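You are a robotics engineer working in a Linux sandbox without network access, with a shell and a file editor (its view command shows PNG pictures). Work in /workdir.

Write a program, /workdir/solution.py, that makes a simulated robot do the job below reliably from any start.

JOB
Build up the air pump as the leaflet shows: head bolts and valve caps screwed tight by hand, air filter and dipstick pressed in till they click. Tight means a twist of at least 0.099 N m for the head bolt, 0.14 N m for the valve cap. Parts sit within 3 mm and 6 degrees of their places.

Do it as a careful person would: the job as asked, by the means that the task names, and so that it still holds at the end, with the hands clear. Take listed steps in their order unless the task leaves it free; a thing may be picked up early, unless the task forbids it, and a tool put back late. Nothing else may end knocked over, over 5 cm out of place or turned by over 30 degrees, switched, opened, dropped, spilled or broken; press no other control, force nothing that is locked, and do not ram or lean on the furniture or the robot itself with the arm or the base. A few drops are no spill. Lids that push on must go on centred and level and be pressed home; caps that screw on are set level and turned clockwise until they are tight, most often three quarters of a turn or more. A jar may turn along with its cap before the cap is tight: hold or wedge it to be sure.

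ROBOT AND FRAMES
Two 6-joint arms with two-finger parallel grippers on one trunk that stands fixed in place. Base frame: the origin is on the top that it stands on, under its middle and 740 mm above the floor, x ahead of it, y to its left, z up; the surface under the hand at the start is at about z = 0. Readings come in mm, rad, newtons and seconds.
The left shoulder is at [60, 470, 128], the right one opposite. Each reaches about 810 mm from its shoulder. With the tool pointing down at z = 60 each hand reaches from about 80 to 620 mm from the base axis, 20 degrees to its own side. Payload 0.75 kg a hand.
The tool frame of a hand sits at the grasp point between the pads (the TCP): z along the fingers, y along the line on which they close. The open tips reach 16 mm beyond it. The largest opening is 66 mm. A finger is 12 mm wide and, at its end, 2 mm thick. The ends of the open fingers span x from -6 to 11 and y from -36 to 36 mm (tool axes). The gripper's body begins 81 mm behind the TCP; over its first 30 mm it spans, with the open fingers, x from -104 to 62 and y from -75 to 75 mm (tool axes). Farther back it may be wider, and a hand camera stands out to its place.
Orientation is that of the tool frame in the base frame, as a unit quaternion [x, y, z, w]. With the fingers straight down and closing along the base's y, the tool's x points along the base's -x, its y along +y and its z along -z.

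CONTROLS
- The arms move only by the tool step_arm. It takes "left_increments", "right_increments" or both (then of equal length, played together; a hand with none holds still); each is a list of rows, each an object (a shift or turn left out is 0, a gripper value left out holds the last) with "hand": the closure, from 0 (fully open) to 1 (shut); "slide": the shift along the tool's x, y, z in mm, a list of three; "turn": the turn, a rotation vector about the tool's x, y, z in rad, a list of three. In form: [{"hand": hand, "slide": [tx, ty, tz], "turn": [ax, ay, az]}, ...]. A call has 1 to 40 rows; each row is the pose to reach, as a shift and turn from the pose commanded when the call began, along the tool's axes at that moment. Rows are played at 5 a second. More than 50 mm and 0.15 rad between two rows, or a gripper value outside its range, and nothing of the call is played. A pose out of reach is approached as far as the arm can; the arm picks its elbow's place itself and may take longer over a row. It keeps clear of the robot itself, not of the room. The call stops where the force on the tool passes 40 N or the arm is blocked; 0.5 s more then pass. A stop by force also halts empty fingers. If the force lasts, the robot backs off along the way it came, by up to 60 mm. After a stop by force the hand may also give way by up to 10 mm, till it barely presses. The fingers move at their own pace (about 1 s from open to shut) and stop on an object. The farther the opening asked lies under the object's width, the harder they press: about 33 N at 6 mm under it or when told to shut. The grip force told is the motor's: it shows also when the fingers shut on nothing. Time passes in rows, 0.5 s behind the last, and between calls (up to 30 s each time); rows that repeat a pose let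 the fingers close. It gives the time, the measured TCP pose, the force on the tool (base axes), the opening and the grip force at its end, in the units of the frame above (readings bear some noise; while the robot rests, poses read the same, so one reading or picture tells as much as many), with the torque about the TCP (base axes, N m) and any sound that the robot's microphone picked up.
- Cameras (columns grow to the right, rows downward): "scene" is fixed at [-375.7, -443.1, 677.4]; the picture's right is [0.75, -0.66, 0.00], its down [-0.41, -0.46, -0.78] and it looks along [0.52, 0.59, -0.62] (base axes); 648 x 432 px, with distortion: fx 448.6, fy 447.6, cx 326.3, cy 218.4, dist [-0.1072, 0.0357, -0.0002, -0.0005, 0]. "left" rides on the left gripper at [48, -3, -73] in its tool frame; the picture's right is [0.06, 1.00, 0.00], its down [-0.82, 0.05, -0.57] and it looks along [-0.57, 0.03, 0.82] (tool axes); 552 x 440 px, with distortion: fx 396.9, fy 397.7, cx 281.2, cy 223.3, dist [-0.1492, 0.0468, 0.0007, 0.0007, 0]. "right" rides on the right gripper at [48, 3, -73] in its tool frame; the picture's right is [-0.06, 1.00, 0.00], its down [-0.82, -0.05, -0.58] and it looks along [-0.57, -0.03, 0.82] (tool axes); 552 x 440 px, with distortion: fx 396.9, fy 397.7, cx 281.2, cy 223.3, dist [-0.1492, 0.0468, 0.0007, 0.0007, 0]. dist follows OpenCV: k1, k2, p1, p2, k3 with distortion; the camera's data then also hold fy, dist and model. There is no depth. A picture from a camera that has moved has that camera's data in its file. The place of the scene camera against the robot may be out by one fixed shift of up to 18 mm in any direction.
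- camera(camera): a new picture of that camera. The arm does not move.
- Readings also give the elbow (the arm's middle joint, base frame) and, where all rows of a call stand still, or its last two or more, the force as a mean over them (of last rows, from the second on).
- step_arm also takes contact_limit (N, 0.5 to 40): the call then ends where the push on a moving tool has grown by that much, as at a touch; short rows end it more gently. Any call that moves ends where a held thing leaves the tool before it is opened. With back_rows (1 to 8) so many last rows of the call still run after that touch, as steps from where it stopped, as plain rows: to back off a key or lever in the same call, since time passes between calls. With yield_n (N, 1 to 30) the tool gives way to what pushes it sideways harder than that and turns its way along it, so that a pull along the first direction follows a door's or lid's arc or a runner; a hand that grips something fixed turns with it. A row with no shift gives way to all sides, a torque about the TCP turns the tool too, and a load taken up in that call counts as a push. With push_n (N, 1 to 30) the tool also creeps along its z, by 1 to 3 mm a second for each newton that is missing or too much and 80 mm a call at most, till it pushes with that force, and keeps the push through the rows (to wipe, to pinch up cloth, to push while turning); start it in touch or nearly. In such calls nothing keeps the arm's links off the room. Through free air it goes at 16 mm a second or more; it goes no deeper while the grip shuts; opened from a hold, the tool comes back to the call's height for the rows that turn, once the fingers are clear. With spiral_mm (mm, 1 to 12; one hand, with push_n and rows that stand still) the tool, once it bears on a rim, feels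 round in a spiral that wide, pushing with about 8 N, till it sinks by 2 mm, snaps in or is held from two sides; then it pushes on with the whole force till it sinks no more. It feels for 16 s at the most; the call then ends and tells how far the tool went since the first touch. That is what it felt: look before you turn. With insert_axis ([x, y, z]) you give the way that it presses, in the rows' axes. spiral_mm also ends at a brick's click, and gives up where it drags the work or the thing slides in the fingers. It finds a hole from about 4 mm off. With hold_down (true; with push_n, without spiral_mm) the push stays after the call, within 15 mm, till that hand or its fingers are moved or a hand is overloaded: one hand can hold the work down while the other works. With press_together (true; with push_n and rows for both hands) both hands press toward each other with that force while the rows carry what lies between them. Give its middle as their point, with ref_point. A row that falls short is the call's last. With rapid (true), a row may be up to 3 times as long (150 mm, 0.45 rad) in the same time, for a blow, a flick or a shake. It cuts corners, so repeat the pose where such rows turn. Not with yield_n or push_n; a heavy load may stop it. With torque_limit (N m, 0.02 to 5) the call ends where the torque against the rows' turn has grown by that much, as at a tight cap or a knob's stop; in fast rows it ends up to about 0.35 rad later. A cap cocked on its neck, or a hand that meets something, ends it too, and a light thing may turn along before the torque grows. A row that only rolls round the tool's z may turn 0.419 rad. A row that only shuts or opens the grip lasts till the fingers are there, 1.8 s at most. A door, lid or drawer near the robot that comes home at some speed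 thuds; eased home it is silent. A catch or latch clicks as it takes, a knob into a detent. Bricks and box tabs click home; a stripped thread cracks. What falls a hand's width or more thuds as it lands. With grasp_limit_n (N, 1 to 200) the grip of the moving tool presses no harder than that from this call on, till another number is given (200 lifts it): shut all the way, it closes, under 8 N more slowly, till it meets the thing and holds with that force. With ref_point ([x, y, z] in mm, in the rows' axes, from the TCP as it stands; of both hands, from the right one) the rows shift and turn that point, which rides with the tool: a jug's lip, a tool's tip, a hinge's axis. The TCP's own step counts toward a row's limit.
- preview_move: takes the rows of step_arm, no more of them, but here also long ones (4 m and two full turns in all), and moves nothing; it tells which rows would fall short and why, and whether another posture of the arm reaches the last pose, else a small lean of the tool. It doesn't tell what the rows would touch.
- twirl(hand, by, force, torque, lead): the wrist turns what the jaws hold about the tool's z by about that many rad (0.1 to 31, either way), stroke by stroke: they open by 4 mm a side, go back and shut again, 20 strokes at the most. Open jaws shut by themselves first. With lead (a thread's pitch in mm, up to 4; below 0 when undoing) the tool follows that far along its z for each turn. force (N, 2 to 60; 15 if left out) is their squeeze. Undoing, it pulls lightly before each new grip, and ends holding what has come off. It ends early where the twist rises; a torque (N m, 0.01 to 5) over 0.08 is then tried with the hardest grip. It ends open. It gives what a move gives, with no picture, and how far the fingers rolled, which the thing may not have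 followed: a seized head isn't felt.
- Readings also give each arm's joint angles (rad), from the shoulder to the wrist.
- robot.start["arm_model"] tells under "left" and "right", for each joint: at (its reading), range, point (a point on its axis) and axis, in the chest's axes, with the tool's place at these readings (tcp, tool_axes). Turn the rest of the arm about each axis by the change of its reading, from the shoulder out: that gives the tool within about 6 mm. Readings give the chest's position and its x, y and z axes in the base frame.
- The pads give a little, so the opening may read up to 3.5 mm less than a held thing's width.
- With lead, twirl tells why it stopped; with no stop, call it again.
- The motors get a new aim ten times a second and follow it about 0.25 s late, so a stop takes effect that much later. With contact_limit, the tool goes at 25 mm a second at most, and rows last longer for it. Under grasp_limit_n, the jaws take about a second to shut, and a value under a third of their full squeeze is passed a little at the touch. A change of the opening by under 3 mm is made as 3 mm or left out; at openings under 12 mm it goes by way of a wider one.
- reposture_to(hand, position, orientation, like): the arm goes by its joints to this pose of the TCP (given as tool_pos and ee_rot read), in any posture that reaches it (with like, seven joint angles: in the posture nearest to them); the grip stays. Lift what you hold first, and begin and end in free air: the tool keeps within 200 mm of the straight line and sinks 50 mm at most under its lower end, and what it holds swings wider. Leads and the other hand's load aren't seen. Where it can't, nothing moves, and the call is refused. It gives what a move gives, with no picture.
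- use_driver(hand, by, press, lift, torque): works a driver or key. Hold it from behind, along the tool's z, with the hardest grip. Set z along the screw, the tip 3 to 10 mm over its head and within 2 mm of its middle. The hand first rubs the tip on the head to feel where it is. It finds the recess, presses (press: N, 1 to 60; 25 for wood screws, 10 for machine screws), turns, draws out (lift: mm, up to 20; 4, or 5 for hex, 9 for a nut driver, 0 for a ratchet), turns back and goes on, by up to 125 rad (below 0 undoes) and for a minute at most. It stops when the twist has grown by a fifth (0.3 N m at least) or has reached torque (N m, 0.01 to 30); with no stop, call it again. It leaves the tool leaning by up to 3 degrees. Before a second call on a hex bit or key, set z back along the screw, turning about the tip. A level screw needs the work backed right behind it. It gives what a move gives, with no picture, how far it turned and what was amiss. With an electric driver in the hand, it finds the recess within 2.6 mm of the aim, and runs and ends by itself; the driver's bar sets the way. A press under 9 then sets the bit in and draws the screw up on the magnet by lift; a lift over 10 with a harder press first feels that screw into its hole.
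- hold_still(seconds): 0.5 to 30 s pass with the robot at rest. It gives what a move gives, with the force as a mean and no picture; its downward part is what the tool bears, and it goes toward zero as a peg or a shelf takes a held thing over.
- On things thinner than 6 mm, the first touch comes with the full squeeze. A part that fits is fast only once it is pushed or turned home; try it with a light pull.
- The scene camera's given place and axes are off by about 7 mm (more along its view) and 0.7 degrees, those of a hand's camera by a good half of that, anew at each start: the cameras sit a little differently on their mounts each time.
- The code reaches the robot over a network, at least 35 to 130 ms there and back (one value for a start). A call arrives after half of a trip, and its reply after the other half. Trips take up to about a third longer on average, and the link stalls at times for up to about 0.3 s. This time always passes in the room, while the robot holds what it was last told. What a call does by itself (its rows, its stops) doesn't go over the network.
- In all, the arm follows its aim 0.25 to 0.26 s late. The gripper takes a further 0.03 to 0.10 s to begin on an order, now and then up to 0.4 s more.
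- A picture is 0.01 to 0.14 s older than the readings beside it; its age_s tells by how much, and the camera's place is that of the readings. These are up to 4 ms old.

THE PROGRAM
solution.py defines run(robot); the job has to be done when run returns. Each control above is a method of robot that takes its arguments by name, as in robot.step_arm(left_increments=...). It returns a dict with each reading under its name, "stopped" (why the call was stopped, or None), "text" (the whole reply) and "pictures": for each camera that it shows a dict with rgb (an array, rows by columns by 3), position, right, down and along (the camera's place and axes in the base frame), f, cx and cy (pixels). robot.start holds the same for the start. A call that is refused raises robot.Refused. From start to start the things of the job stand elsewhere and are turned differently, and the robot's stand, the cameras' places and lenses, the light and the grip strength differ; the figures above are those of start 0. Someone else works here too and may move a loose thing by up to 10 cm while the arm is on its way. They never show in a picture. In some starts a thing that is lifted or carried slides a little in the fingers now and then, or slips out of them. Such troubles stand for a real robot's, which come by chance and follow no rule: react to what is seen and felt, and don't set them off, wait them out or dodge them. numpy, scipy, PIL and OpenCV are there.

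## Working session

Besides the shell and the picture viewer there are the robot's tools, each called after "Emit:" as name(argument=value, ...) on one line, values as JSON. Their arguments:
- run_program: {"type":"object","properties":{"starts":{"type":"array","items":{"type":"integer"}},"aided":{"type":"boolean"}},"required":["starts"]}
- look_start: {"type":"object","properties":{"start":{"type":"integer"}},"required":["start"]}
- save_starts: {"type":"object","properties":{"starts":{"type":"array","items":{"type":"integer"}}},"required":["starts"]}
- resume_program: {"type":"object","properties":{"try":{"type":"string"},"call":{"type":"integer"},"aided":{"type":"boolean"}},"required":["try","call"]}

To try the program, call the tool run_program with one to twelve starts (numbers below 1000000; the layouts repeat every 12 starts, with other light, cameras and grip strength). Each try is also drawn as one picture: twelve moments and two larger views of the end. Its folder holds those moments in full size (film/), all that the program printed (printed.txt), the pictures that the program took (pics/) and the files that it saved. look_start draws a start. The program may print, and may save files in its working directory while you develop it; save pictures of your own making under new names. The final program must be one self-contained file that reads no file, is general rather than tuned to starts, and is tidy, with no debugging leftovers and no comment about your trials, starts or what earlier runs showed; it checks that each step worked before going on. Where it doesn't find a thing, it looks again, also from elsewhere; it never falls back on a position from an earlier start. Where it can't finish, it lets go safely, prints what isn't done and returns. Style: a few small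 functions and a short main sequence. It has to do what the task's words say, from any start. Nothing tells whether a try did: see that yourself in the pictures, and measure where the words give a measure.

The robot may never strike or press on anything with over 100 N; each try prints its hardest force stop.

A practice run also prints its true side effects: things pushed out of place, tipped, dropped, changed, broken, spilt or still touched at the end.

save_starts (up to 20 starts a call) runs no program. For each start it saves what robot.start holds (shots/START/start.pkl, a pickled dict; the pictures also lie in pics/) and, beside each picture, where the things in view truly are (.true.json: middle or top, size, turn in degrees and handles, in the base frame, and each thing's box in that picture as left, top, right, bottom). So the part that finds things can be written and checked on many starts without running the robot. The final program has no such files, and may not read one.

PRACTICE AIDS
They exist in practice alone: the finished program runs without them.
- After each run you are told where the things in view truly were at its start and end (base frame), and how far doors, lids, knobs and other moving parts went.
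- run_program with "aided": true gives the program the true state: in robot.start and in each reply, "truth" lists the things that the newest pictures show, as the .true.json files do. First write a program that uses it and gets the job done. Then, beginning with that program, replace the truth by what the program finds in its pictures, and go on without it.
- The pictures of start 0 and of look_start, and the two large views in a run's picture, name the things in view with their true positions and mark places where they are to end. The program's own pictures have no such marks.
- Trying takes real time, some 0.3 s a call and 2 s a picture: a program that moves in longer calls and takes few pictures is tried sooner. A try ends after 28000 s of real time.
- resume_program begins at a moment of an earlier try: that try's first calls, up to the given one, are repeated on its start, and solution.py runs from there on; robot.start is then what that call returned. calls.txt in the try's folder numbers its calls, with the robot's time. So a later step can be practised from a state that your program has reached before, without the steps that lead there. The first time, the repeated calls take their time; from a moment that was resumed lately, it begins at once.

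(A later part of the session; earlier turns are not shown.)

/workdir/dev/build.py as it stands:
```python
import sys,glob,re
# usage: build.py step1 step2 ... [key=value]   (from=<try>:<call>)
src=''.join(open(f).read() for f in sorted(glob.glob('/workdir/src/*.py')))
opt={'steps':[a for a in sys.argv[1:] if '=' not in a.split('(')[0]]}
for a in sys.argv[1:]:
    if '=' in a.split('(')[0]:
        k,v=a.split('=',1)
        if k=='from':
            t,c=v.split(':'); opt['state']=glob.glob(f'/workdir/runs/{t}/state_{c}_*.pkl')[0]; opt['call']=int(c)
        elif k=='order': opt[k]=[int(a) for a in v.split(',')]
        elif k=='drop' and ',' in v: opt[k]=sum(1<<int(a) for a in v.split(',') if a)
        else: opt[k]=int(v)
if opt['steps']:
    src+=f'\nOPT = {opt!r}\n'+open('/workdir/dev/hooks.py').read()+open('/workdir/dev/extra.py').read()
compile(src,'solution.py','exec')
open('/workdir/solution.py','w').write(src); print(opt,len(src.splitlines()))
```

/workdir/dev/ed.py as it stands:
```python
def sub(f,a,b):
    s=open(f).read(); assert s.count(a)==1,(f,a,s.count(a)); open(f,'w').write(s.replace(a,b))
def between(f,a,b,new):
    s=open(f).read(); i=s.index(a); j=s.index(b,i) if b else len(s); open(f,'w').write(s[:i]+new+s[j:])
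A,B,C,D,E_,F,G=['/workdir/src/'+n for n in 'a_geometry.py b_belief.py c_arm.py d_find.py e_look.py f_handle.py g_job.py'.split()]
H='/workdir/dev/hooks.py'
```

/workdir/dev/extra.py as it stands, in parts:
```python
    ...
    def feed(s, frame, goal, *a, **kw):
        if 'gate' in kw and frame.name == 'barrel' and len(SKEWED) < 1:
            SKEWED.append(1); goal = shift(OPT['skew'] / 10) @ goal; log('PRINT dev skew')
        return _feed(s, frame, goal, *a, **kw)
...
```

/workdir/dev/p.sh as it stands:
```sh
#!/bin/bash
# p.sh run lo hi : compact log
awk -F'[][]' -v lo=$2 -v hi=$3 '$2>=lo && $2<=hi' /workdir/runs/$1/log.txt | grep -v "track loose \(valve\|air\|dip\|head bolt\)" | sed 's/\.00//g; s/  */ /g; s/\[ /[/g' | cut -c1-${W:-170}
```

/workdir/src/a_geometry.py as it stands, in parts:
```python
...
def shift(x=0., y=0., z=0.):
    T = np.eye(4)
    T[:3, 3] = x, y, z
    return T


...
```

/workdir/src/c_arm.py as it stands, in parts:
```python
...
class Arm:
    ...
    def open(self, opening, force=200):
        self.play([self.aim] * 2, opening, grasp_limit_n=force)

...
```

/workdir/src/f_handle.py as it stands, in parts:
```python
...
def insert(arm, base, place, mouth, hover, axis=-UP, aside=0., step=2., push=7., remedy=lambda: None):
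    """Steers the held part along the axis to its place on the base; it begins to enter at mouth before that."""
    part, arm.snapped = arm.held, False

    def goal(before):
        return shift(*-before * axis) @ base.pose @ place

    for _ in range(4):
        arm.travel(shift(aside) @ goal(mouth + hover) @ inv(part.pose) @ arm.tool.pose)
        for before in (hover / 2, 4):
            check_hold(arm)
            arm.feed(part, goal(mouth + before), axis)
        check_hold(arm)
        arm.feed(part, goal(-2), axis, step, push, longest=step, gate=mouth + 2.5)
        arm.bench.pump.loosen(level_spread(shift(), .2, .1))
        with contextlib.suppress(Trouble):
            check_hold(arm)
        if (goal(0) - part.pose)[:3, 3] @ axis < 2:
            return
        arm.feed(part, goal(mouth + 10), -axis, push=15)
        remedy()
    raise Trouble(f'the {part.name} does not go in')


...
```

```bash
cd /workdir && cat > /tmp/e.py <<'EOF'
exec(open('/workdir/dev/ed.py').read())
sub(F,'''        return shift(*-before * axis) @ base.pose @ place

''','''        return shift(*-before * axis) @ base.pose @ place

    def to_go():
        return (goal(0) - part.pose)[:3, 3] @ axis

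''')
sub(F,'''        arm.feed(part, goal(-2), axis, step, push, longest=step, gate=mouth + 2.5)
''','''        deepest = arm.feed(part, goal(-2), axis, step, push, longest=step, gate=mouth + 2.5) - 2
        rebound = np.clip(to_go() - deepest, 0, 3)
''')
sub(F,'''        if (goal(0) - part.pose)[:3, 3] @ axis < 2:
''','''        if to_go() - rebound < 2:
''')
EOF
python3 /tmp/e.py; W=150 dev/p.sh 051_start46 650 702 | grep -v "TRUE \(piston\|crank\|cylinder\)" | cut -c1-130 | grep -v "track on\|track loose"
```

```text
[650] r 3 head bolt [55.22 -181.25 27.19] z [0.03 -0.07] yaw 60 lag [0.28 -0.51 1.67] F [0 0 -3] M 0.03 w 11.9 32.9
[651] r 3 head bolt [54.80 -181.97 30.58] z [0.03 -0.08] yaw 60 lag [0.68 0.19 2.27] F [0 1 -3] M -0.01 w 11.9 32.8
[652] r 3 head bolt [55.01 -181.40 34.89] z [0.04 -0.09] yaw 60 lag [0.67 -0.26 1.97] F [0 0 -3] M 0.01 w 11.9 33.1
[656] r 22 head bolt [51.90 -111.10 129.66] z [-0.10 -0.10] yaw 123 lag [-0.89 -0.46 -0.35] F [-0 -5 -2] M 0.05 w 11.9 32.6
[657] r 22 head bolt [38.24 18.69 152.83] z [-0.41 0.38] yaw -123 lag [0.13 -0.36 0.48] F [-2 -8 -3] M -0.03 w 11.9 33.1
[658] r 3 head bolt [37.52 22.47 153.30] z [-0.45 0.37] yaw -120 lag [0.60 -1.57 0.51] F [-1 -8 -3] M 0.02 w 11.9 33.1
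[659] track held head bolt 0.69 moved [0.62 -0.32 -2.94] at [-20.74 0.70 94.61] r[-83.15 145.45 -10.95]
[659] TRUE head bolt [192.0, 73.0, 202.0] 89.0 0 believed [array([191.65, 77.52, 202.19])]
[660] r 7 head bolt [33.56 21.72 145.31] z [-0.37 0.73] yaw -120 lag [-5.29 -0.35 1.13] F [3 11 4] M 0.02 w 11.9 33.0
[661] r 7 head bolt [26.23 21.73 142.22] z [-0.23 0.57] yaw -120 lag [-4.73 -0.62 1.23] F [3 11 3] M -0.02 w 11.9 32.5
[662] r 3 head bolt [23.83 21.06 140.67] z [0.06 0.16] yaw -121 lag [-4.98 0.31 1.22] F [2 10 3] M 0.01 w 11.9 32.9
[663] track held head bolt 0.67 moved [-0.53 0.69 -0.17] at [-20.47 -0.10 94.87] r[-83.47 145.25 -10.23]
[663] TRUE head bolt [178.0, 71.0, 193.0] 89.0 1 believed [array([177.81, 75.68, 192.14])]
[664] r 3 head bolt [22.56 22.73 138.49] z [0.24 -0.27] yaw -121 lag [-0.06 -1.05 -1.68] F [1 10 3] M 0 w 11.9 32.9
[665] r 3 head bolt [21.51 22 134.95] z [0.30 0.05] yaw -120 lag [0.66 -1.18 -1.18] F [2 10 3] M -0.02 w 11.9 33.4
[666] r 3 head bolt [21.64 21.81 131.02] z [0.25 0.16] yaw -120 lag [0.69 -1.28 -0.28] F [2 11 3] M 0.04 w 11.9 33.0
[667] track held head bolt 0.72 moved [0.04 0.06 0.08] at [-20.37 -0.09 94.80] r[-83.51 145.27 -10.24]
[667] TRUE head bolt [176.0, 71.0, 183.0] 90.0 1 believed [array([175.94, 76.04, 182.95])]
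[668] r 1 head bolt [21.60 22.05 131.45] z [0.22 0.12] yaw -120 lag [-0.12 -0.62 -0.50] F [1 10 2] M 0.01 w 11.9 32.7
[669] r 1 head bolt [22.66 21.62 131.23] z [-0.02 0.02] yaw -120 lag [-0.69 -0.20 -0.30] F [1 10 3] M 0.01 w 11.9 32.7
[670] r 3 head bolt [22.36 21.50 128.28] z [-0.16 0.07] yaw -120 lag [-0.24 -0.17 -0.40] F [2 11 3] M 0.01 w 11.9 33.0
[671] r 3 head bolt [22.52 22.41 125.82] z [-0.16 -0.18] yaw -120 lag [-0.36 -0.69 -0.90] F [2 10 3] M 0.04 w 11.9 32.7
[672] r 3 head bolt [22.62 22.36 125.66] z [-0.17 -0.60] yaw -120 lag [-0.39 -0.17 -3.69] F [2 12 4] M 0.02 w 11.9 33.0
[673] r 3 head bolt [22.92 21.71 117.82] z [-0.05 0.22] yaw -120 lag [-0.82 -0.74 1.03] F [-1 -4 -2] M 0.02 w 11.9 33.1
[674] r 3 head bolt [22.80 21.24 117.80] z [-0.10 0.32] yaw -120 lag [-0.80 -0.56 -1.98] F [2 9 2] M 0.02 w 11.9 32.6
[675] r 3 head bolt [22.12 21.42 112.92] z [-0.09 0.07] yaw -120 lag [-0.27 -0.49 -0.08] F [2 11 1] M 0.01 w 11.9 32.9
[676] r 3 head bolt [22.59 21.78 112.33] z [-0.13 -0.09] yaw -120 lag [-0.64 -0.60 -2.48] F [1 8 2] M -0.03 w 11.9 33.3
[677] r 3 head bolt [22.41 21.42 107.32] z [0.02 0.12] yaw -120 lag [-0.67 -0.51 -0.48] F [2 10 2] M -0.02 w 11.9 32.8
[678] r 3 head bolt [22.25 21.26 105.62] z [-0.02 -0.03] yaw -120 lag [-0.51 -0.16 -1.78] F [2 9 2] M 0.02 w 11.9 33.0
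[679] r 3 head bolt [22.26 21.66 101.12] z [-0.03 -0.03] yaw -120 lag [-0.52 -0.47 -0.28] F [2 10 2] M -0 w 11.9 32.9
[680] r 3 head bolt [22.24 21.45 99.51] z [-0.03 -0.03] yaw -120 lag [-0.52 -0.22 -1.68] F [2 9 2] M 0.03 w 11.9 33.3
[681] r 3 head bolt [22.27 21.54 97.51] z [-0.05 -0.02] yaw -120 lag [-0.53 -0.27 -2.67] F [2 9 2] M -0.04 w 11.9 32.7
[682] r 3 head bolt [22.26 21.71 94.73] z [0.01 -0.12] yaw -120 lag [-0.62 -0.23 -2.87] F [2 8 2] M 0.03 w 11.9 32.7
[683] r 3 head bolt [21.96 21.65 89.11] z [0.06 0.04] yaw -120 lag [-0.46 -0.32 -0.27] F [2 8 2] M 0 w 11.9 33.1
[684] r 3 head bolt [22.13 21.37 86.08] z [0.02 0.14] yaw -120 lag [-0.55 -0.21 -0.27] F [2 10 1] M 0.01 w 11.9 32.9
[685] r 3 head bolt [22.33 21.17 84.37] z [0.02 0.14] yaw -120 lag [-0.79 -0.07 -1.57] F [2 9 2] M 0.01 w 11.9 33.2
[686] r 3 head bolt [21.86 21.46 81.11] z [0.18 0.09] yaw -120 lag [-0.62 -0.25 -1.28] F [1 6 0] M -0.03 w 11.9 32.9
[687] r 3 head bolt [22.41 22.29 79.81] z [0.04 -0.12] yaw -120 lag [-0.94 -0.78 -2.98] F [1 7 1] M 0 w 11.9 33.6
[688] r 3 head bolt [22.64 21.83 76.74] z [-0.16 0.03] yaw -120 lag [-0.88 -0.75 -2.98] F [2 6 1] M -0.05 w 11.9 33.0
[689] r 3 head bolt [22.16 21.75 72.65] z [-0.05 0.08] yaw -120 lag [-0.53 -0.75 -1.87] F [2 8 2] M -0 w 11.9 33.1
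[690] r 3 head bolt [22.06 21.43 71.15] z [-0.06 0.09] yaw -120 lag [-0.41 -0.48 -3.37] F [2 7 1] M -0.01 w 11.9 33.2
[691] r 3 head bolt [22.29 21.23 67.44] z [-0.08 0.09] yaw -120 lag [-0.58 -0.31 -2.67] F [2 9 0] M -0.01 w 11.9 32.9
[692] r 3 head bolt [22.52 21.77 64.37] z [-0.15 -0.05] yaw -120 lag [-0.65 -0.60 -2.57] F [2 8 0] M 0.03 w 11.9 32.9
[693] r 3 head bolt [22.16 21.40 59.98] z [0.06 0.06] yaw -120 lag [-0.58 -0.33 -1.17] F [1 1 -0] M -0.03 w 11.9 32.8
[694] r 3 head bolt [22.16 21.30 59.88] z [0.06 0.06] yaw -120 lag [-0.65 -0.24 -4.07] F [1 0 0] M -0.02 w 11.9 33.2
[695] r 3 head bolt [22.28 22.16 56.80] z [0 -0.10] yaw -120 lag [-0.72 -0.84 -3.97] F [0 2 1] M -0.01 w 11.9 32.6
[696] r 2 head bolt [22.65 21.36 53.11] z [-0.27 0] yaw -120 lag [-0.65 -0.36 -1.59] F [0 3 8] M -0.02 w 11.9 33.2
[697] track held head bolt 0.73 moved [0.13 0.23 0] at [-20.11 -0.09 94.86] r[-83.51 144.88 -10.51]
[697] TRUE head bolt [177.0, 72.0, 105.0] 90.0 0 believed [array([176.77, 76.07, 105.24])]
[698] r 1 tcp [20.30 18.96 150.05] z [7.57 12.19] yaw -120 lag [-0.35 -0.61 0.06] F [1 13 -2] M -0 w 11.9 33.5
[699] r 2 tcp [19.71 18.55 152.09] z [7.44 12.42] yaw -120 lag [0.25 -0.21 -1.94] F [1 8 1] M -0 w 24.1 0.0
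[700] r 6 tcp [19.28 18.76 186.68] z [7.38 12.47] yaw -120 lag [0.65 -0.61 -1.54] F [-1 -7 -2] M 0.01 w 24.1 0.1
[701] SITS head bolt True [-0.05 0.02 -0.03] 0.3
[701] TRUTH head bolt [([177.0, 72.0, 105.0], 89.0, 0, [53.0, 157.0])]
[701] === step 6 set_bolt ((-22, -22),) clock 810 real 734 cpu 27
```

```bash
cd /workdir && python3 dev/build.py all clock=6000
```

```text
{'steps': ['all'], 'clock': 6000} 1914
```

Emit:
run_program(starts=[48,49,50,51,52,53,54,55,56,57,58,59])

```text
start 48: the program ran to its end; ended at 2365 s after 1904 calls; force stops 0; side effects: none; picture: runs/052_start48/film.png
truly, at the start (base frame, mm): piston middle [0.0, 104.0, 17.0], turned -96.0 degrees; piston pin middle [25.0, -100.0, 21.0], turned 1.0 degrees; cylinder barrel middle [24.0, 270.0, 28.0], turned -77.0 degrees; cylinder head middle [148.0, 226.0, 14.0], turned -98.0 degrees; brass valve middle [27.0, -173.0, 7.0], turned -67.0 degrees; valve spring middle [75.0, -56.0, 8.0], turned -68.0 degrees; brass valve middle [103.0, -141.0, 7.0], turned -115.0 degrees; valve spring middle [48.0, -248.0, 8.0], turned -115.0 degrees; head bolt middle [210.0, -131.0, 57.0], turned -90.0 degrees; head bolt middle [210.0, -167.0, 57.0], turned -90.0 degrees; head bolt middle [210.0, -203.0, 57.0], turned -90.0 degrees; head bolt middle [210.0, -239.0, 57.0], turned -90.0 degrees; valve cap middle [244.0, -33.0, 11.0], turned -55.0 degrees; valve cap middle [120.0, -198.0, 11.0], turned -68.0 degrees; air filter middle [220.0, 336.0, 50.0], turned -90.0 degrees; dipstick middle [220.0, 274.0, 26.0], turned -90.0 degrees
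truly, at the end (base frame, mm): cylinder barrel middle [155.0, 52.0, 86.0], turned -89.0 degrees; cylinder head middle [155.0, 52.0, 122.0], turned -89.0 degrees; head bolt middle [133.0, 74.0, 98.0], turned 88.0 degrees; head bolt middle [178.0, 31.0, 98.0], turned -139.0 degrees; head bolt middle [134.0, 30.0, 98.0], turned -67.0 degrees; valve cap middle [156.0, 4.0, 140.0], turned -80.0 degrees; valve cap middle [154.0, 100.0, 140.0], turned -61.0 degrees; air filter middle [155.0, 52.0, 148.0], turned -133.0 degrees; dipstick middle [108.0, 51.0, 34.0], turned -40.0 degrees; silicone spray can middle [543.0, 495.0, 100.0], turned -84.0 degrees; leaflet middle [430.0, 133.0, 133.0], turned -85.0 degrees; wood block middle [542.0, -428.0, 20.0], turned -87.0 degrees; grease tin middle [545.0, -300.0, 30.0], turned -85.0 degrees; crankcase middle [147.0, 53.0, 46.0], turned -89.0 degrees; carton middle [543.0, 613.0, 20.0], turned -87.0 degrees
[1198] fit_valve: the fingers missed the valve
[1212] fit_valve: the valve is not where it was
[1904] The pump is built up.

start 49: the program ran to its end; ended at 2206 s after 1817 calls; force stops 0; side effects: none; picture: runs/052_start49/film.png
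truly, at the start (base frame, mm): piston middle [42.0, 112.0, 17.0], turned -60.0 degrees; piston pin middle [25.0, -100.0, 21.0], turned 1.0 degrees; cylinder barrel middle [12.0, 293.0, 28.0], turned -80.0 degrees; cylinder head middle [134.0, 206.0, 14.0], turned -96.0 degrees; brass valve middle [138.0, -248.0, 7.0], turned -97.0 degrees; valve spring middle [145.0, -107.0, 8.0], turned -125.0 degrees; brass valve middle [-7.0, -262.0, 7.0], turned -84.0 degrees; valve spring middle [-9.0, -183.0, 8.0], turned -92.0 degrees; head bolt middle [210.0, -131.0, 57.0], turned -90.0 degrees; head bolt middle [210.0, -167.0, 57.0], turned -90.0 degrees; head bolt middle [210.0, -203.0, 57.0], turned -90.0 degrees; head bolt middle [210.0, -239.0, 57.0], turned -90.0 degrees; valve cap middle [98.0, -99.0, 11.0], turned -107.0 degrees; valve cap middle [245.0, -46.0, 11.0], turned -88.0 degrees; air filter middle [220.0, 336.0, 50.0], turned -90.0 degrees; dipstick middle [220.0, 274.0, 26.0], turned -90.0 degrees
truly, at the end (base frame, mm): cylinder barrel middle [157.0, 50.0, 86.0], turned -90.0 degrees; cylinder head middle [156.0, 50.0, 122.0], turned -90.0 degrees; head bolt middle [178.0, 72.0, 98.0], turned 88.0 degrees; head bolt middle [134.0, 28.0, 98.0], turned -77.0 degrees; head bolt middle [178.0, 28.0, 98.0], turned -74.0 degrees; head bolt middle [134.0, 72.0, 98.0], turned -163.0 degrees; valve cap middle [156.0, 98.0, 140.0], turned -109.0 degrees; valve cap middle [157.0, 2.0, 140.0], turned -54.0 degrees; air filter middle [156.0, 50.0, 148.0], turned -140.0 degrees; dipstick middle [109.0, 51.0, 34.0], turned -40.0 degrees; silicone spray can middle [543.0, 495.0, 100.0], turned -84.0 degrees; wood block middle [542.0, -428.0, 20.0], turned -87.0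 degrees; grease tin middle [545.0, -300.0, 30.0], turned -85.0 degrees; crankcase middle [148.0, 51.0, 46.0], turned -90.0 degrees; carton middle [543.0, 613.0, 20.0], turned -87.0 degrees
[1817] The pump is built up.

start 50: the program ran to its end; ended at 3111 s after 2572 calls; force stops 0; side effects: none; picture: runs/052_start50/film.png
truly, at the start (base frame, mm): piston middle [-1.0, 138.0, 17.0], turned -125.0 degrees; piston pin middle [25.0, -100.0, 21.0], turned 1.0 degrees; cylinder barrel middle [15.0, 258.0, 28.0], turned -60.0 degrees; cylinder head middle [123.0, 240.0, 14.0], turned -83.0 degrees; brass valve middle [-12.0, -78.0, 7.0], turned -104.0 degrees; valve spring middle [16.0, -180.0, 8.0], turned -72.0 degrees; brass valve middle [94.0, -87.0, 7.0], turned -104.0 degrees; valve spring middle [-29.0, -154.0, 8.0], turned -87.0 degrees; head bolt middle [210.0, -131.0, 57.0], turned -90.0 degrees; head bolt middle [210.0, -167.0, 57.0], turned -90.0 degrees; head bolt middle [210.0, -203.0, 57.0], turned -90.0 degrees; head bolt middle [210.0, -239.0, 57.0], turned -90.0 degrees; valve cap middle [164.0, -50.0, 11.0], turned -107.0 degrees; valve cap middle [141.0, -201.0, 11.0], turned -111.0 degrees; leaflet middle [418.0, -6.0, 133.0], turned -98.0 degrees; crankcase middle [147.0, 51.0, 46.0], turned -90.0 degrees
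truly, at the end (base frame, mm): cylinder barrel middle [153.0, 41.0, 86.0], turned -92.0 degrees; cylinder head middle [153.0, 41.0, 122.0], turned 88.0 degrees; head bolt middle [132.0, 64.0, 98.0], turned 86.0 degrees; head bolt middle [175.0, 19.0, 98.0], turned -89.0 degrees; head bolt middle [131.0, 20.0, 98.0], turned -32.0 degrees; valve cap middle [151.0, -7.0, 140.0], turned -25.0 degrees; valve cap middle [155.0, 89.0, 140.0], turned -105.0 degrees; air filter middle [153.0, 41.0, 148.0], turned -137.0 degrees; dipstick middle [106.0, 43.0, 34.0], turned -30.0 degrees; silicone spray can middle [543.0, 495.0, 100.0], turned -84.0 degrees; wood block middle [542.0, -428.0, 20.0], turned -87.0 degrees; grease tin middle [545.0, -300.0, 30.0], turned -85.0 degrees; crankcase middle [145.0, 42.0, 46.0], turned -92.0 degrees; carton middle [543.0, 613.0, 20.0], turned -87.0 degrees
[547] fit_head: the head does not go in
[864] set_bolt: the head bolt does not go in
[1801] set_cap: the valve cap has slipped out
[2572] The pump is built up.

start 51: the program ran to its end; ended at 2322 s after 1948 calls; force stops 0; side effects: none; picture: runs/052_start51/film.png
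truly, at the start (base frame, mm): piston middle [12.0, 99.0, 17.0], turned -102.0 degrees; piston pin middle [25.0, -100.0, 21.0], turned 1.0 degrees; cylinder barrel middle [12.0, 280.0, 28.0], turned -105.0 degrees; cylinder head middle [133.0, 206.0, 14.0], turned -83.0 degrees; brass valve middle [-15.0, -128.0, 7.0], turned -74.0 degrees; valve spring middle [25.0, -186.0, 8.0], turned -105.0 degrees; valve spring middle [92.0, -97.0, 8.0], turned -107.0 degrees; head bolt middle [210.0, -131.0, 57.0], turned -90.0 degrees; head bolt middle [210.0, -167.0, 57.0], turned -90.0 degrees; head bolt middle [210.0, -203.0, 57.0], turned -90.0 degrees; head bolt middle [210.0, -239.0, 57.0], turned -90.0 degrees; valve cap middle [246.0, -27.0, 11.0], turned -97.0 degrees; valve cap middle [156.0, -151.0, 11.0], turned -87.0 degrees; air filter middle [220.0, 336.0, 50.0], turned -90.0 degrees; dipstick middle [220.0, 274.0, 26.0], turned -90.0 degrees; leaflet middle [439.0, 27.0, 133.0], turned -77.0 degrees
truly, at the end (base frame, mm): cylinder barrel middle [155.0, 51.0, 86.0], turned -89.0 degrees; cylinder head middle [155.0, 51.0, 122.0], turned -89.0 degrees; head bolt middle [177.0, 73.0, 98.0], turned 128.0 degrees; head bolt middle [133.0, 73.0, 98.0], turned -155.0 degrees; head bolt middle [134.0, 29.0, 98.0], turned -29.0 degrees; valve cap middle [156.0, 3.0, 140.0], turned -116.0 degrees; valve cap middle [155.0, 99.0, 140.0], turned -77.0 degrees; air filter middle [155.0, 51.0, 148.0], turned -134.0 degrees; dipstick middle [108.0, 51.0, 34.0], turned -37.0 degrees; wood block middle [542.0, -428.0, 20.0], turned -87.0 degrees; grease tin middle [545.0, -300.0, 30.0], turned -85.0 degrees; crankcase middle [147.0, 51.0, 46.0], turned -89.0 degrees
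[143] fit_piston: the piston's bore does not show
[161] fit_piston: the piston is not where it was
[1948] The pump is built up.

start 52: the program ran to its end; ended at 2304 s after 1944 calls; force stops 0; side effects: none; picture: runs/052_start52/film.png
truly, at the start (base frame, mm): piston middle [13.0, 221.0, 17.0], turned -71.0 degrees; piston pin middle [25.0, -100.0, 21.0], turned 1.0 degrees; cylinder barrel middle [25.0, 309.0, 28.0], turned -107.0 degrees; cylinder head middle [109.0, 264.0, 14.0], turned -91.0 degrees; brass valve middle [-17.0, -173.0, 7.0], turned -64.0 degrees; valve spring middle [-36.0, -74.0, 8.0], turned -71.0 degrees; brass valve middle [127.0, -260.0, 7.0], turned -71.0 degrees; valve spring middle [31.0, -226.0, 8.0], turned -65.0 degrees; head bolt middle [210.0, -131.0, 57.0], turned -90.0 degrees; head bolt middle [210.0, -167.0, 57.0], turned -90.0 degrees; head bolt middle [210.0, -203.0, 57.0], turned -90.0 degrees; head bolt middle [210.0, -239.0, 57.0], turned -90.0 degrees; valve cap middle [203.0, -52.0, 11.0], turned -75.0 degrees; valve cap middle [147.0, -129.0, 11.0], turned -100.0 degrees; air filter middle [220.0, 336.0, 50.0], turned -90.0 degrees; dipstick middle [220.0, 274.0, 26.0], turned -90.0 degrees
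truly, at the end (base frame, mm): cylinder barrel middle [154.0, 52.0, 86.0], turned -91.0 degrees; cylinder head middle [154.0, 52.0, 122.0], turned -91.0 degrees; head bolt middle [176.0, 29.0, 98.0], turned -76.0 degrees; head bolt middle [132.0, 74.0, 98.0], turned -154.0 degrees; head bolt middle [132.0, 30.0, 98.0], turned -31.0 degrees; valve cap middle [153.0, 4.0, 140.0], turned 33.0 degrees; valve cap middle [155.0, 100.0, 140.0], turned -91.0 degrees; air filter middle [154.0, 52.0, 148.0], turned -136.0 degrees; dipstick middle [107.0, 53.0, 34.0], turned -42.0 degrees; silicone spray can middle [543.0, 495.0, 100.0], turned -84.0 degrees; wood block middle [542.0, -428.0, 20.0], turned -87.0 degrees; grease tin middle [545.0, -300.0, 30.0], turned -85.0 degrees; crankcase middle [146.0, 53.0, 46.0], turned -91.0 degrees; carton middle [543.0, 613.0, 20.0], turned -87.0 degrees
[1316] fit_spring: the valve spring is not where it was
[1944] The pump is built up.

start 53: the program ran to its end; ended at 2135 s after 1760 calls; force stops 0; side effects: none; picture: runs/052_start53/film.png
truly, at the start (base frame, mm): piston middle [35.0, 173.0, 17.0], turned -91.0 degrees; piston pin middle [25.0, -100.0, 21.0], turned 1.0 degrees; cylinder barrel middle [12.0, 263.0, 28.0], turned -75.0 degrees; cylinder head middle [118.0, 221.0, 14.0], turned -95.0 degrees; valve spring middle [27.0, -192.0, 8.0], turned -75.0 degrees; brass valve middle [104.0, -244.0, 7.0], turned -72.0 degrees; valve spring middle [137.0, -281.0, 8.0], turned -103.0 degrees; head bolt middle [210.0, -131.0, 57.0], turned -90.0 degrees; head bolt middle [210.0, -167.0, 57.0], turned -90.0 degrees; head bolt middle [210.0, -203.0, 57.0], turned -90.0 degrees; head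 bolt middle [210.0, -239.0, 57.0], turned -90.0 degrees; valve cap middle [255.0, -46.0, 11.0], turned -115.0 degrees; valve cap middle [152.0, -86.0, 11.0], turned -98.0 degrees; air filter middle [220.0, 336.0, 50.0], turned -90.0 degrees; dipstick middle [220.0, 274.0, 26.0], turned -90.0 degrees; leaflet middle [446.0, 98.0, 133.0], turned -85.0 degrees
truly, at the end (base frame, mm): cylinder barrel middle [155.0, 51.0, 86.0], turned -89.0 degrees; cylinder head middle [155.0, 51.0, 122.0], turned -89.0 degrees; head bolt middle [133.0, 28.0, 98.0], turned -54.0 degrees; head bolt middle [177.0, 73.0, 98.0], turned 129.0 degrees; head bolt middle [133.0, 72.0, 98.0], turned 90.0 degrees; valve cap middle [156.0, 3.0, 140.0], turned -90.0 degrees; valve cap middle [155.0, 99.0, 140.0], turned -94.0 degrees; air filter middle [155.0, 51.0, 148.0], turned -134.0 degrees; dipstick middle [108.0, 50.0, 34.0], turned -42.0 degrees; silicone spray can middle [543.0, 495.0, 100.0], turned -84.0 degrees; wood block middle [542.0, -428.0, 20.0], turned -87.0 degrees; grease tin middle [545.0, -300.0, 30.0], turned -85.0 degrees; leaflet middle [446.0, 98.0, 133.0], turned -85.0 degrees; crankcase middle [147.0, 51.0, 46.0], turned -89.0 degrees; carton middle [543.0, 613.0, 20.0], turned -87.0 degrees
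[1760] The pump is built up.

start 54: the program ran to its end; ended at 2284 s after 1770 calls; force stops 0; side effects: none; picture: runs/052_start54/film.png
truly, at the start (base frame, mm): piston middle [25.0, 89.0, 17.0], turned -109.0 degrees; piston pin middle [25.0, -100.0, 21.0], turned 1.0 degrees; cylinder barrel middle [-28.0, 274.0, 28.0], turned -83.0 degrees; cylinder head middle [146.0, 224.0, 14.0], turned -96.0 degrees; brass valve middle [55.0, -139.0, 7.0], turned -101.0 degrees; valve spring middle [69.0, -100.0, 8.0], turned -118.0 degrees; brass valve middle [131.0, -248.0, 7.0], turned -123.0 degrees; valve spring middle [-39.0, -188.0, 8.0], turned -107.0 degrees; head bolt middle [210.0, -131.0, 57.0], turned -90.0 degrees; head bolt middle [210.0, -167.0, 57.0], turned -90.0 degrees; head bolt middle [210.0, -203.0, 57.0], turned -90.0 degrees; head bolt middle [210.0, -239.0, 57.0], turned -90.0 degrees; valve cap middle [112.0, -103.0, 11.0], turned -95.0 degrees; valve cap middle [107.0, -192.0, 11.0], turned -102.0 degrees; air filter middle [220.0, 336.0, 50.0], turned -90.0 degrees; dipstick middle [220.0, 274.0, 26.0], turned -90.0 degrees
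truly, at the end (base frame, mm): cylinder barrel middle [157.0, 52.0, 86.0], turned -89.0 degrees; cylinder head middle [156.0, 51.0, 122.0], turned -89.0 degrees; head bolt middle [134.0, 73.0, 98.0], turned 89.0 degrees; head bolt middle [179.0, 30.0, 98.0], turned -69.0 degrees; head bolt middle [135.0, 29.0, 98.0], turned -27.0 degrees; valve cap middle [156.0, 99.0, 140.0], turned -84.0 degrees; valve cap middle [157.0, 3.0, 140.0], turned -91.0 degrees; air filter middle [157.0, 51.0, 148.0], turned -134.0 degrees; dipstick middle [109.0, 51.0, 34.0], turned -41.0 degrees; silicone spray can middle [543.0, 495.0, 100.0], turned -84.0 degrees; wood block middle [542.0, -428.0, 20.0], turned -87.0 degrees; grease tin middle [545.0, -300.0, 30.0], turned -85.0 degrees; crankcase middle [148.0, 52.0, 46.0], turned -89.0 degrees; carton middle [543.0, 613.0, 20.0], turned -87.0 degrees
[1770] The pump is built up.

start 55: the program ran to its end; ended at 2330 s after 1943 calls; force stops 0; side effects: none; picture: runs/052_start55/film.png
truly, at the start (base frame, mm): piston middle [35.0, 137.0, 17.0], turned -90.0 degrees; piston pin middle [25.0, -100.0, 21.0], turned 1.0 degrees; cylinder barrel middle [18.0, 247.0, 28.0], turned -91.0 degrees; cylinder head middle [148.0, 238.0, 14.0], turned -94.0 degrees; brass valve middle [8.0, -162.0, 7.0], turned -101.0 degrees; valve spring middle [32.0, -210.0, 8.0], turned -92.0 degrees; brass valve middle [108.0, -304.0, 7.0], turned -124.0 degrees; valve spring middle [-12.0, -234.0, 8.0], turned -93.0 degrees; head bolt middle [210.0, -131.0, 57.0], turned -90.0 degrees; head bolt middle [210.0, -167.0, 57.0], turned -90.0 degrees; head bolt middle [210.0, -203.0, 57.0], turned -90.0 degrees; head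 bolt middle [210.0, -239.0, 57.0], turned -90.0 degrees; valve cap middle [154.0, -67.0, 11.0], turned -52.0 degrees; valve cap middle [139.0, -161.0, 11.0], turned -78.0 degrees; air filter middle [220.0, 336.0, 50.0], turned -90.0 degrees; dipstick middle [220.0, 274.0, 26.0], turned -90.0 degrees
truly, at the end (base frame, mm): cylinder barrel middle [154.0, 50.0, 86.0], turned -90.0 degrees; cylinder head middle [154.0, 50.0, 122.0], turned 90.0 degrees; head bolt middle [177.0, 73.0, 98.0], turned 87.0 degrees; head bolt middle [133.0, 73.0, 98.0], turned 71.0 degrees; head bolt middle [132.0, 29.0, 98.0], turned -32.0 degrees; valve cap middle [154.0, 98.0, 140.0], turned -43.0 degrees; valve cap middle [154.0, 2.0, 140.0], turned -69.0 degrees; air filter middle [154.0, 50.0, 148.0], turned -128.0 degrees; dipstick middle [108.0, 51.0, 34.0], turned -41.0 degrees; silicone spray can middle [543.0, 495.0, 100.0], turned -84.0 degrees; wood block middle [542.0, -428.0, 20.0], turned -87.0 degrees; grease tin middle [545.0, -300.0, 30.0], turned -85.0 degrees; crankcase middle [147.0, 51.0, 46.0], turned -90.0 degrees; leaflet middle [382.0, 19.0, 133.0], turned -79.0 degrees
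[406] fit_head: the head has slipped out
[1943] The pump is built up.

start 56: the program ran to its end; ended at 1657 s after 1218 calls; force stops 1, the hardest at 42 N; side effects: none; picture: runs/052_start56/film.png
truly, at the start (base frame, mm): piston middle [43.0, 136.0, 17.0], turned -105.0 degrees; piston pin middle [25.0, -100.0, 21.0], turned 1.0 degrees; cylinder barrel middle [42.0, 276.0, 28.0], turned -84.0 degrees; cylinder head middle [137.0, 233.0, 14.0], turned -94.0 degrees; valve spring middle [88.0, -169.0, 8.0], turned -88.0 degrees; brass valve middle [8.0, -152.0, 7.0], turned -118.0 degrees; valve spring middle [45.0, -237.0, 8.0], turned -61.0 degrees; head bolt middle [210.0, -131.0, 57.0], turned -90.0 degrees; head bolt middle [210.0, -167.0, 57.0], turned -90.0 degrees; head bolt middle [210.0, -203.0, 57.0], turned -90.0 degrees; head bolt middle [210.0, -239.0, 57.0], turned -90.0 degrees; valve cap middle [123.0, -127.0, 11.0], turned -74.0 degrees; valve cap middle [116.0, -221.0, 11.0], turned -91.0 degrees; air filter middle [220.0, 336.0, 50.0], turned -90.0 degrees; dipstick middle [220.0, 274.0, 26.0], turned -90.0 degrees; leaflet middle [395.0, 103.0, 133.0], turned -96.0 degrees
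truly, at the end (base frame, mm): cylinder barrel middle [156.0, 49.0, 86.0], turned -90.0 degrees; cylinder head middle [156.0, 49.0, 122.0], turned -90.0 degrees; valve spring middle [88.0, -169.0, 8.0], turned -88.0 degrees; brass valve middle [8.0, -152.0, 7.0], turned -118.0 degrees; valve spring middle [45.0, -237.0, 8.0], turned -61.0 degrees; head bolt middle [210.0, -131.0, 57.0], turned -153.0 degrees; head bolt middle [133.0, 71.0, 106.0], turned 70.0 degrees; head bolt middle [177.0, 71.0, 106.0], turned 89.0 degrees; head bolt middle [133.0, 27.0, 106.0], turned -19.0 degrees; valve cap middle [123.0, -127.0, 11.0], turned -74.0 degrees; valve cap middle [116.0, -221.0, 11.0], turned -91.0 degrees; air filter middle [220.0, 336.0, 50.0], turned -90.0 degrees; dipstick middle [220.0, 274.0, 26.0], turned -90.0 degrees; silicone spray can middle [543.0, 495.0, 100.0], turned -84.0 degrees; wood block middle [542.0, -428.0, 20.0], turned -87.0 degrees; grease tin middle [545.0, -300.0, 30.0], turned -85.0 degrees
[715] set_bolt: the head bolt does not go in
[837] set_bolt: the head bolt is not where it was
[951] set_bolt: the fingers missed the head bolt
[1041] set_bolt: the head bolt is not where it was
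[1144] set_bolt: the right hand was stopped on its way
[1156] set_bolt: no hand has room to take the head bolt
[1168] set_bolt: no hand has room to take the head bolt
[1180] set_bolt: no hand has room to take the head bolt
[1192] set_bolt: no hand has room to take the head bolt
[1204] set_bolt: no hand has room to take the head bolt
[1216] set_bolt: no hand has room to take the head bolt
[1218] Not done: set_bolt, screw_bolt, screw_bolt, screw_bolt, screw_bolt, fit_valve, fit_valve, fit_spring, fit_spring, set_cap, set_cap, screw_cap, screw_cap, fit_filter, fit_dipstick

start 57: the program ran to its end; ended at 2197 s after 1832 calls; force stops 0; side effects: none; picture: runs/052_start57/film.png
truly, at the start (base frame, mm): piston middle [17.0, 156.0, 17.0], turned -62.0 degrees; piston pin middle [25.0, -100.0, 21.0], turned 1.0 degrees; cylinder barrel middle [33.0, 245.0, 28.0], turned -95.0 degrees; cylinder head middle [123.0, 259.0, 14.0], turned -85.0 degrees; brass valve middle [103.0, -210.0, 7.0], turned -86.0 degrees; valve spring middle [83.0, -144.0, 8.0], turned -106.0 degrees; brass valve middle [123.0, -302.0, 7.0], turned -87.0 degrees; valve spring middle [17.0, -227.0, 8.0], turned -83.0 degrees; head bolt middle [210.0, -131.0, 57.0], turned -90.0 degrees; head bolt middle [210.0, -167.0, 57.0], turned -90.0 degrees; head bolt middle [210.0, -203.0, 57.0], turned -90.0 degrees; head bolt middle [210.0, -239.0, 57.0], turned -90.0 degrees; valve cap middle [168.0, -50.0, 11.0], turned -102.0 degrees; valve cap middle [75.0, -84.0, 11.0], turned -106.0 degrees; air filter middle [220.0, 336.0, 50.0], turned -90.0 degrees; dipstick middle [220.0, 274.0, 26.0], turned -90.0 degrees
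truly, at the end (base frame, mm): cylinder barrel middle [155.0, 52.0, 86.0], turned -90.0 degrees; cylinder head middle [155.0, 52.0, 122.0], turned -90.0 degrees; head bolt middle [177.0, 74.0, 98.0], turned 44.0 degrees; head bolt middle [177.0, 30.0, 98.0], turned -74.0 degrees; head bolt middle [133.0, 30.0, 98.0], turned -30.0 degrees; head bolt middle [133.0, 74.0, 98.0], turned 85.0 degrees; valve cap middle [155.0, 100.0, 140.0], turned -77.0 degrees; valve cap middle [155.0, 4.0, 140.0], turned -109.0 degrees; air filter middle [155.0, 52.0, 148.0], turned -136.0 degrees; dipstick middle [108.0, 52.0, 34.0], turned -40.0 degrees; silicone spray can middle [543.0, 495.0, 100.0], turned -84.0 degrees; wood block middle [542.0, -428.0, 20.0], turned -87.0 degrees; grease tin middle [545.0, -300.0, 30.0], turned -85.0 degrees; crankcase middle [147.0, 53.0, 46.0], turned -90.0 degrees; carton middle [543.0, 613.0, 20.0], turned -87.0 degrees
[1832] The pump is built up.

start 58: the program ran to its end; ended at 1859 s after 1529 calls; force stops 0; side effects: ac cap0 is still touched; picture: runs/052_start58/film.png
truly, at the start (base frame, mm): piston middle [17.0, 200.0, 17.0], turned -59.0 degrees; piston pin middle [25.0, -100.0, 21.0], turned 1.0 degrees; cylinder barrel middle [12.0, 298.0, 28.0], turned -59.0 degrees; cylinder head middle [123.0, 209.0, 14.0], turned -96.0 degrees; brass valve middle [62.0, -54.0, 7.0], turned -82.0 degrees; valve spring middle [-20.0, -118.0, 8.0], turned -128.0 degrees; brass valve middle [134.0, -251.0, 7.0], turned -102.0 degrees; valve spring middle [34.0, -253.0, 8.0], turned -94.0 degrees; head bolt middle [210.0, -131.0, 57.0], turned -90.0 degrees; head bolt middle [210.0, -167.0, 57.0], turned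 -90.0 degrees; head bolt middle [210.0, -203.0, 57.0], turned -90.0 degrees; head bolt middle [210.0, -239.0, 57.0], turned -90.0 degrees; valve cap middle [91.0, -112.0, 11.0], turned -90.0 degrees; valve cap middle [144.0, -117.0, 11.0], turned -68.0 degrees; air filter middle [220.0, 336.0, 50.0], turned -90.0 degrees; dipstick middle [220.0, 274.0, 26.0], turned -90.0 degrees
truly, at the end (base frame, mm): cylinder barrel middle [155.0, 50.0, 86.0], turned -90.0 degrees; cylinder head middle [155.0, 50.0, 122.0], turned -90.0 degrees; valve spring middle [155.0, 2.0, 135.0], turned -97.0 degrees; head bolt middle [177.0, 72.0, 98.0], turned 88.0 degrees; head bolt middle [177.0, 28.0, 98.0], turned -130.0 degrees; head bolt middle [133.0, 72.0, 98.0], turned -154.0 degrees; head bolt middle [133.0, 28.0, 98.0], turned -63.0 degrees; valve cap middle [94.0, -113.0, 43.0], turned -92.0 degrees; valve cap middle [151.0, 88.0, 145.0], turned -40.0 degrees; air filter middle [220.0, 336.0, 50.0], turned -90.0 degrees; dipstick middle [220.0, 274.0, 26.0], turned -90.0 degrees; crankcase middle [147.0, 51.0, 46.0], turned -90.0 degrees; silicone spray can middle [543.0, 495.0, 100.0], turned -84.0 degrees; leaflet middle [426.0, 76.0, 133.0], turned -89.0 degrees; carton middle [543.0, 613.0, 20.0], turned -87.0 degrees
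[1448] set_cap: the valve cap does not sit right
[1494] set_cap: the valve cap has slipped
[1499] set_cap: the valve cap has slipped
[1504] set_cap: the valve cap has slipped
[1509] set_cap: the valve cap has slipped
[1514] set_cap: the valve cap has slipped
[1519] set_cap: the valve cap has slipped
[1524] set_cap: the valve cap has slipped
[1529] Not done: set_cap, set_cap, screw_cap, screw_cap, fit_filter, fit_dipstick

start 59: the program ran to its end; ended at 2376 s after 1998 calls; force stops 0; side effects: none; picture: runs/052_start59/film.png
truly, at the start (base frame, mm): piston middle [24.0, 106.0, 17.0], turned -114.0 degrees; piston pin middle [25.0, -200.0, 21.0], turned 1.0 degrees; cylinder barrel middle [125.0, 235.0, 28.0], turned -61.0 degrees; cylinder head middle [132.0, 112.0, 14.0], turned -98.0 degrees; brass valve middle [-6.0, -265.0, 7.0], turned -57.0 degrees; valve spring middle [-51.0, -257.0, 8.0], turned -102.0 degrees; brass valve middle [56.0, -235.0, 7.0], turned -114.0 degrees; valve spring middle [12.0, -342.0, 8.0], turned -73.0 degrees; head bolt middle [210.0, -231.0, 57.0], turned -90.0 degrees; head bolt middle [210.0, -267.0, 57.0], turned -90.0 degrees; head bolt middle [210.0, -303.0, 57.0], turned -90.0 degrees; head bolt middle [210.0, -339.0, 57.0], turned -90.0 degrees; valve cap middle [119.0, -204.0, 11.0], turned -81.0 degrees; valve cap middle [145.0, -288.0, 11.0], turned -89.0 degrees; air filter middle [220.0, 236.0, 50.0], turned -90.0 degrees; dipstick middle [220.0, 174.0, 26.0], turned -90.0 degrees
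truly, at the end (base frame, mm): cylinder barrel middle [157.0, -53.0, 86.0], turned -91.0 degrees; cylinder head middle [157.0, -53.0, 122.0], turned -91.0 degrees; head bolt middle [135.0, -30.0, 98.0], turned -113.0 degrees; head bolt middle [134.0, -74.0, 98.0], turned 9.0 degrees; head bolt middle [178.0, -75.0, 98.0], turned -154.0 degrees; head bolt middle [179.0, -31.0, 98.0], turned -57.0 degrees; valve cap middle [158.0, -5.0, 140.0], turned -110.0 degrees; valve cap middle [156.0, -101.0, 140.0], turned -64.0 degrees; air filter middle [157.0, -53.0, 148.0], turned -122.0 degrees; dipstick middle [109.0, -52.0, 34.0], turned -32.0 degrees; silicone spray can middle [543.0, 395.0, 100.0], turned -84.0 degrees; grease tin middle [545.0, -400.0, 30.0], turned -85.0 degrees; wood block middle [542.0, -528.0, 20.0], turned -87.0 degrees; crankcase middle [148.0, -52.0, 46.0], turned -91.0 degrees; leaflet middle [396.0, -30.0, 133.0], turned -102.0 degrees
[243] start_pin: the piston pin has slipped out
[1998] The pump is built up.
```

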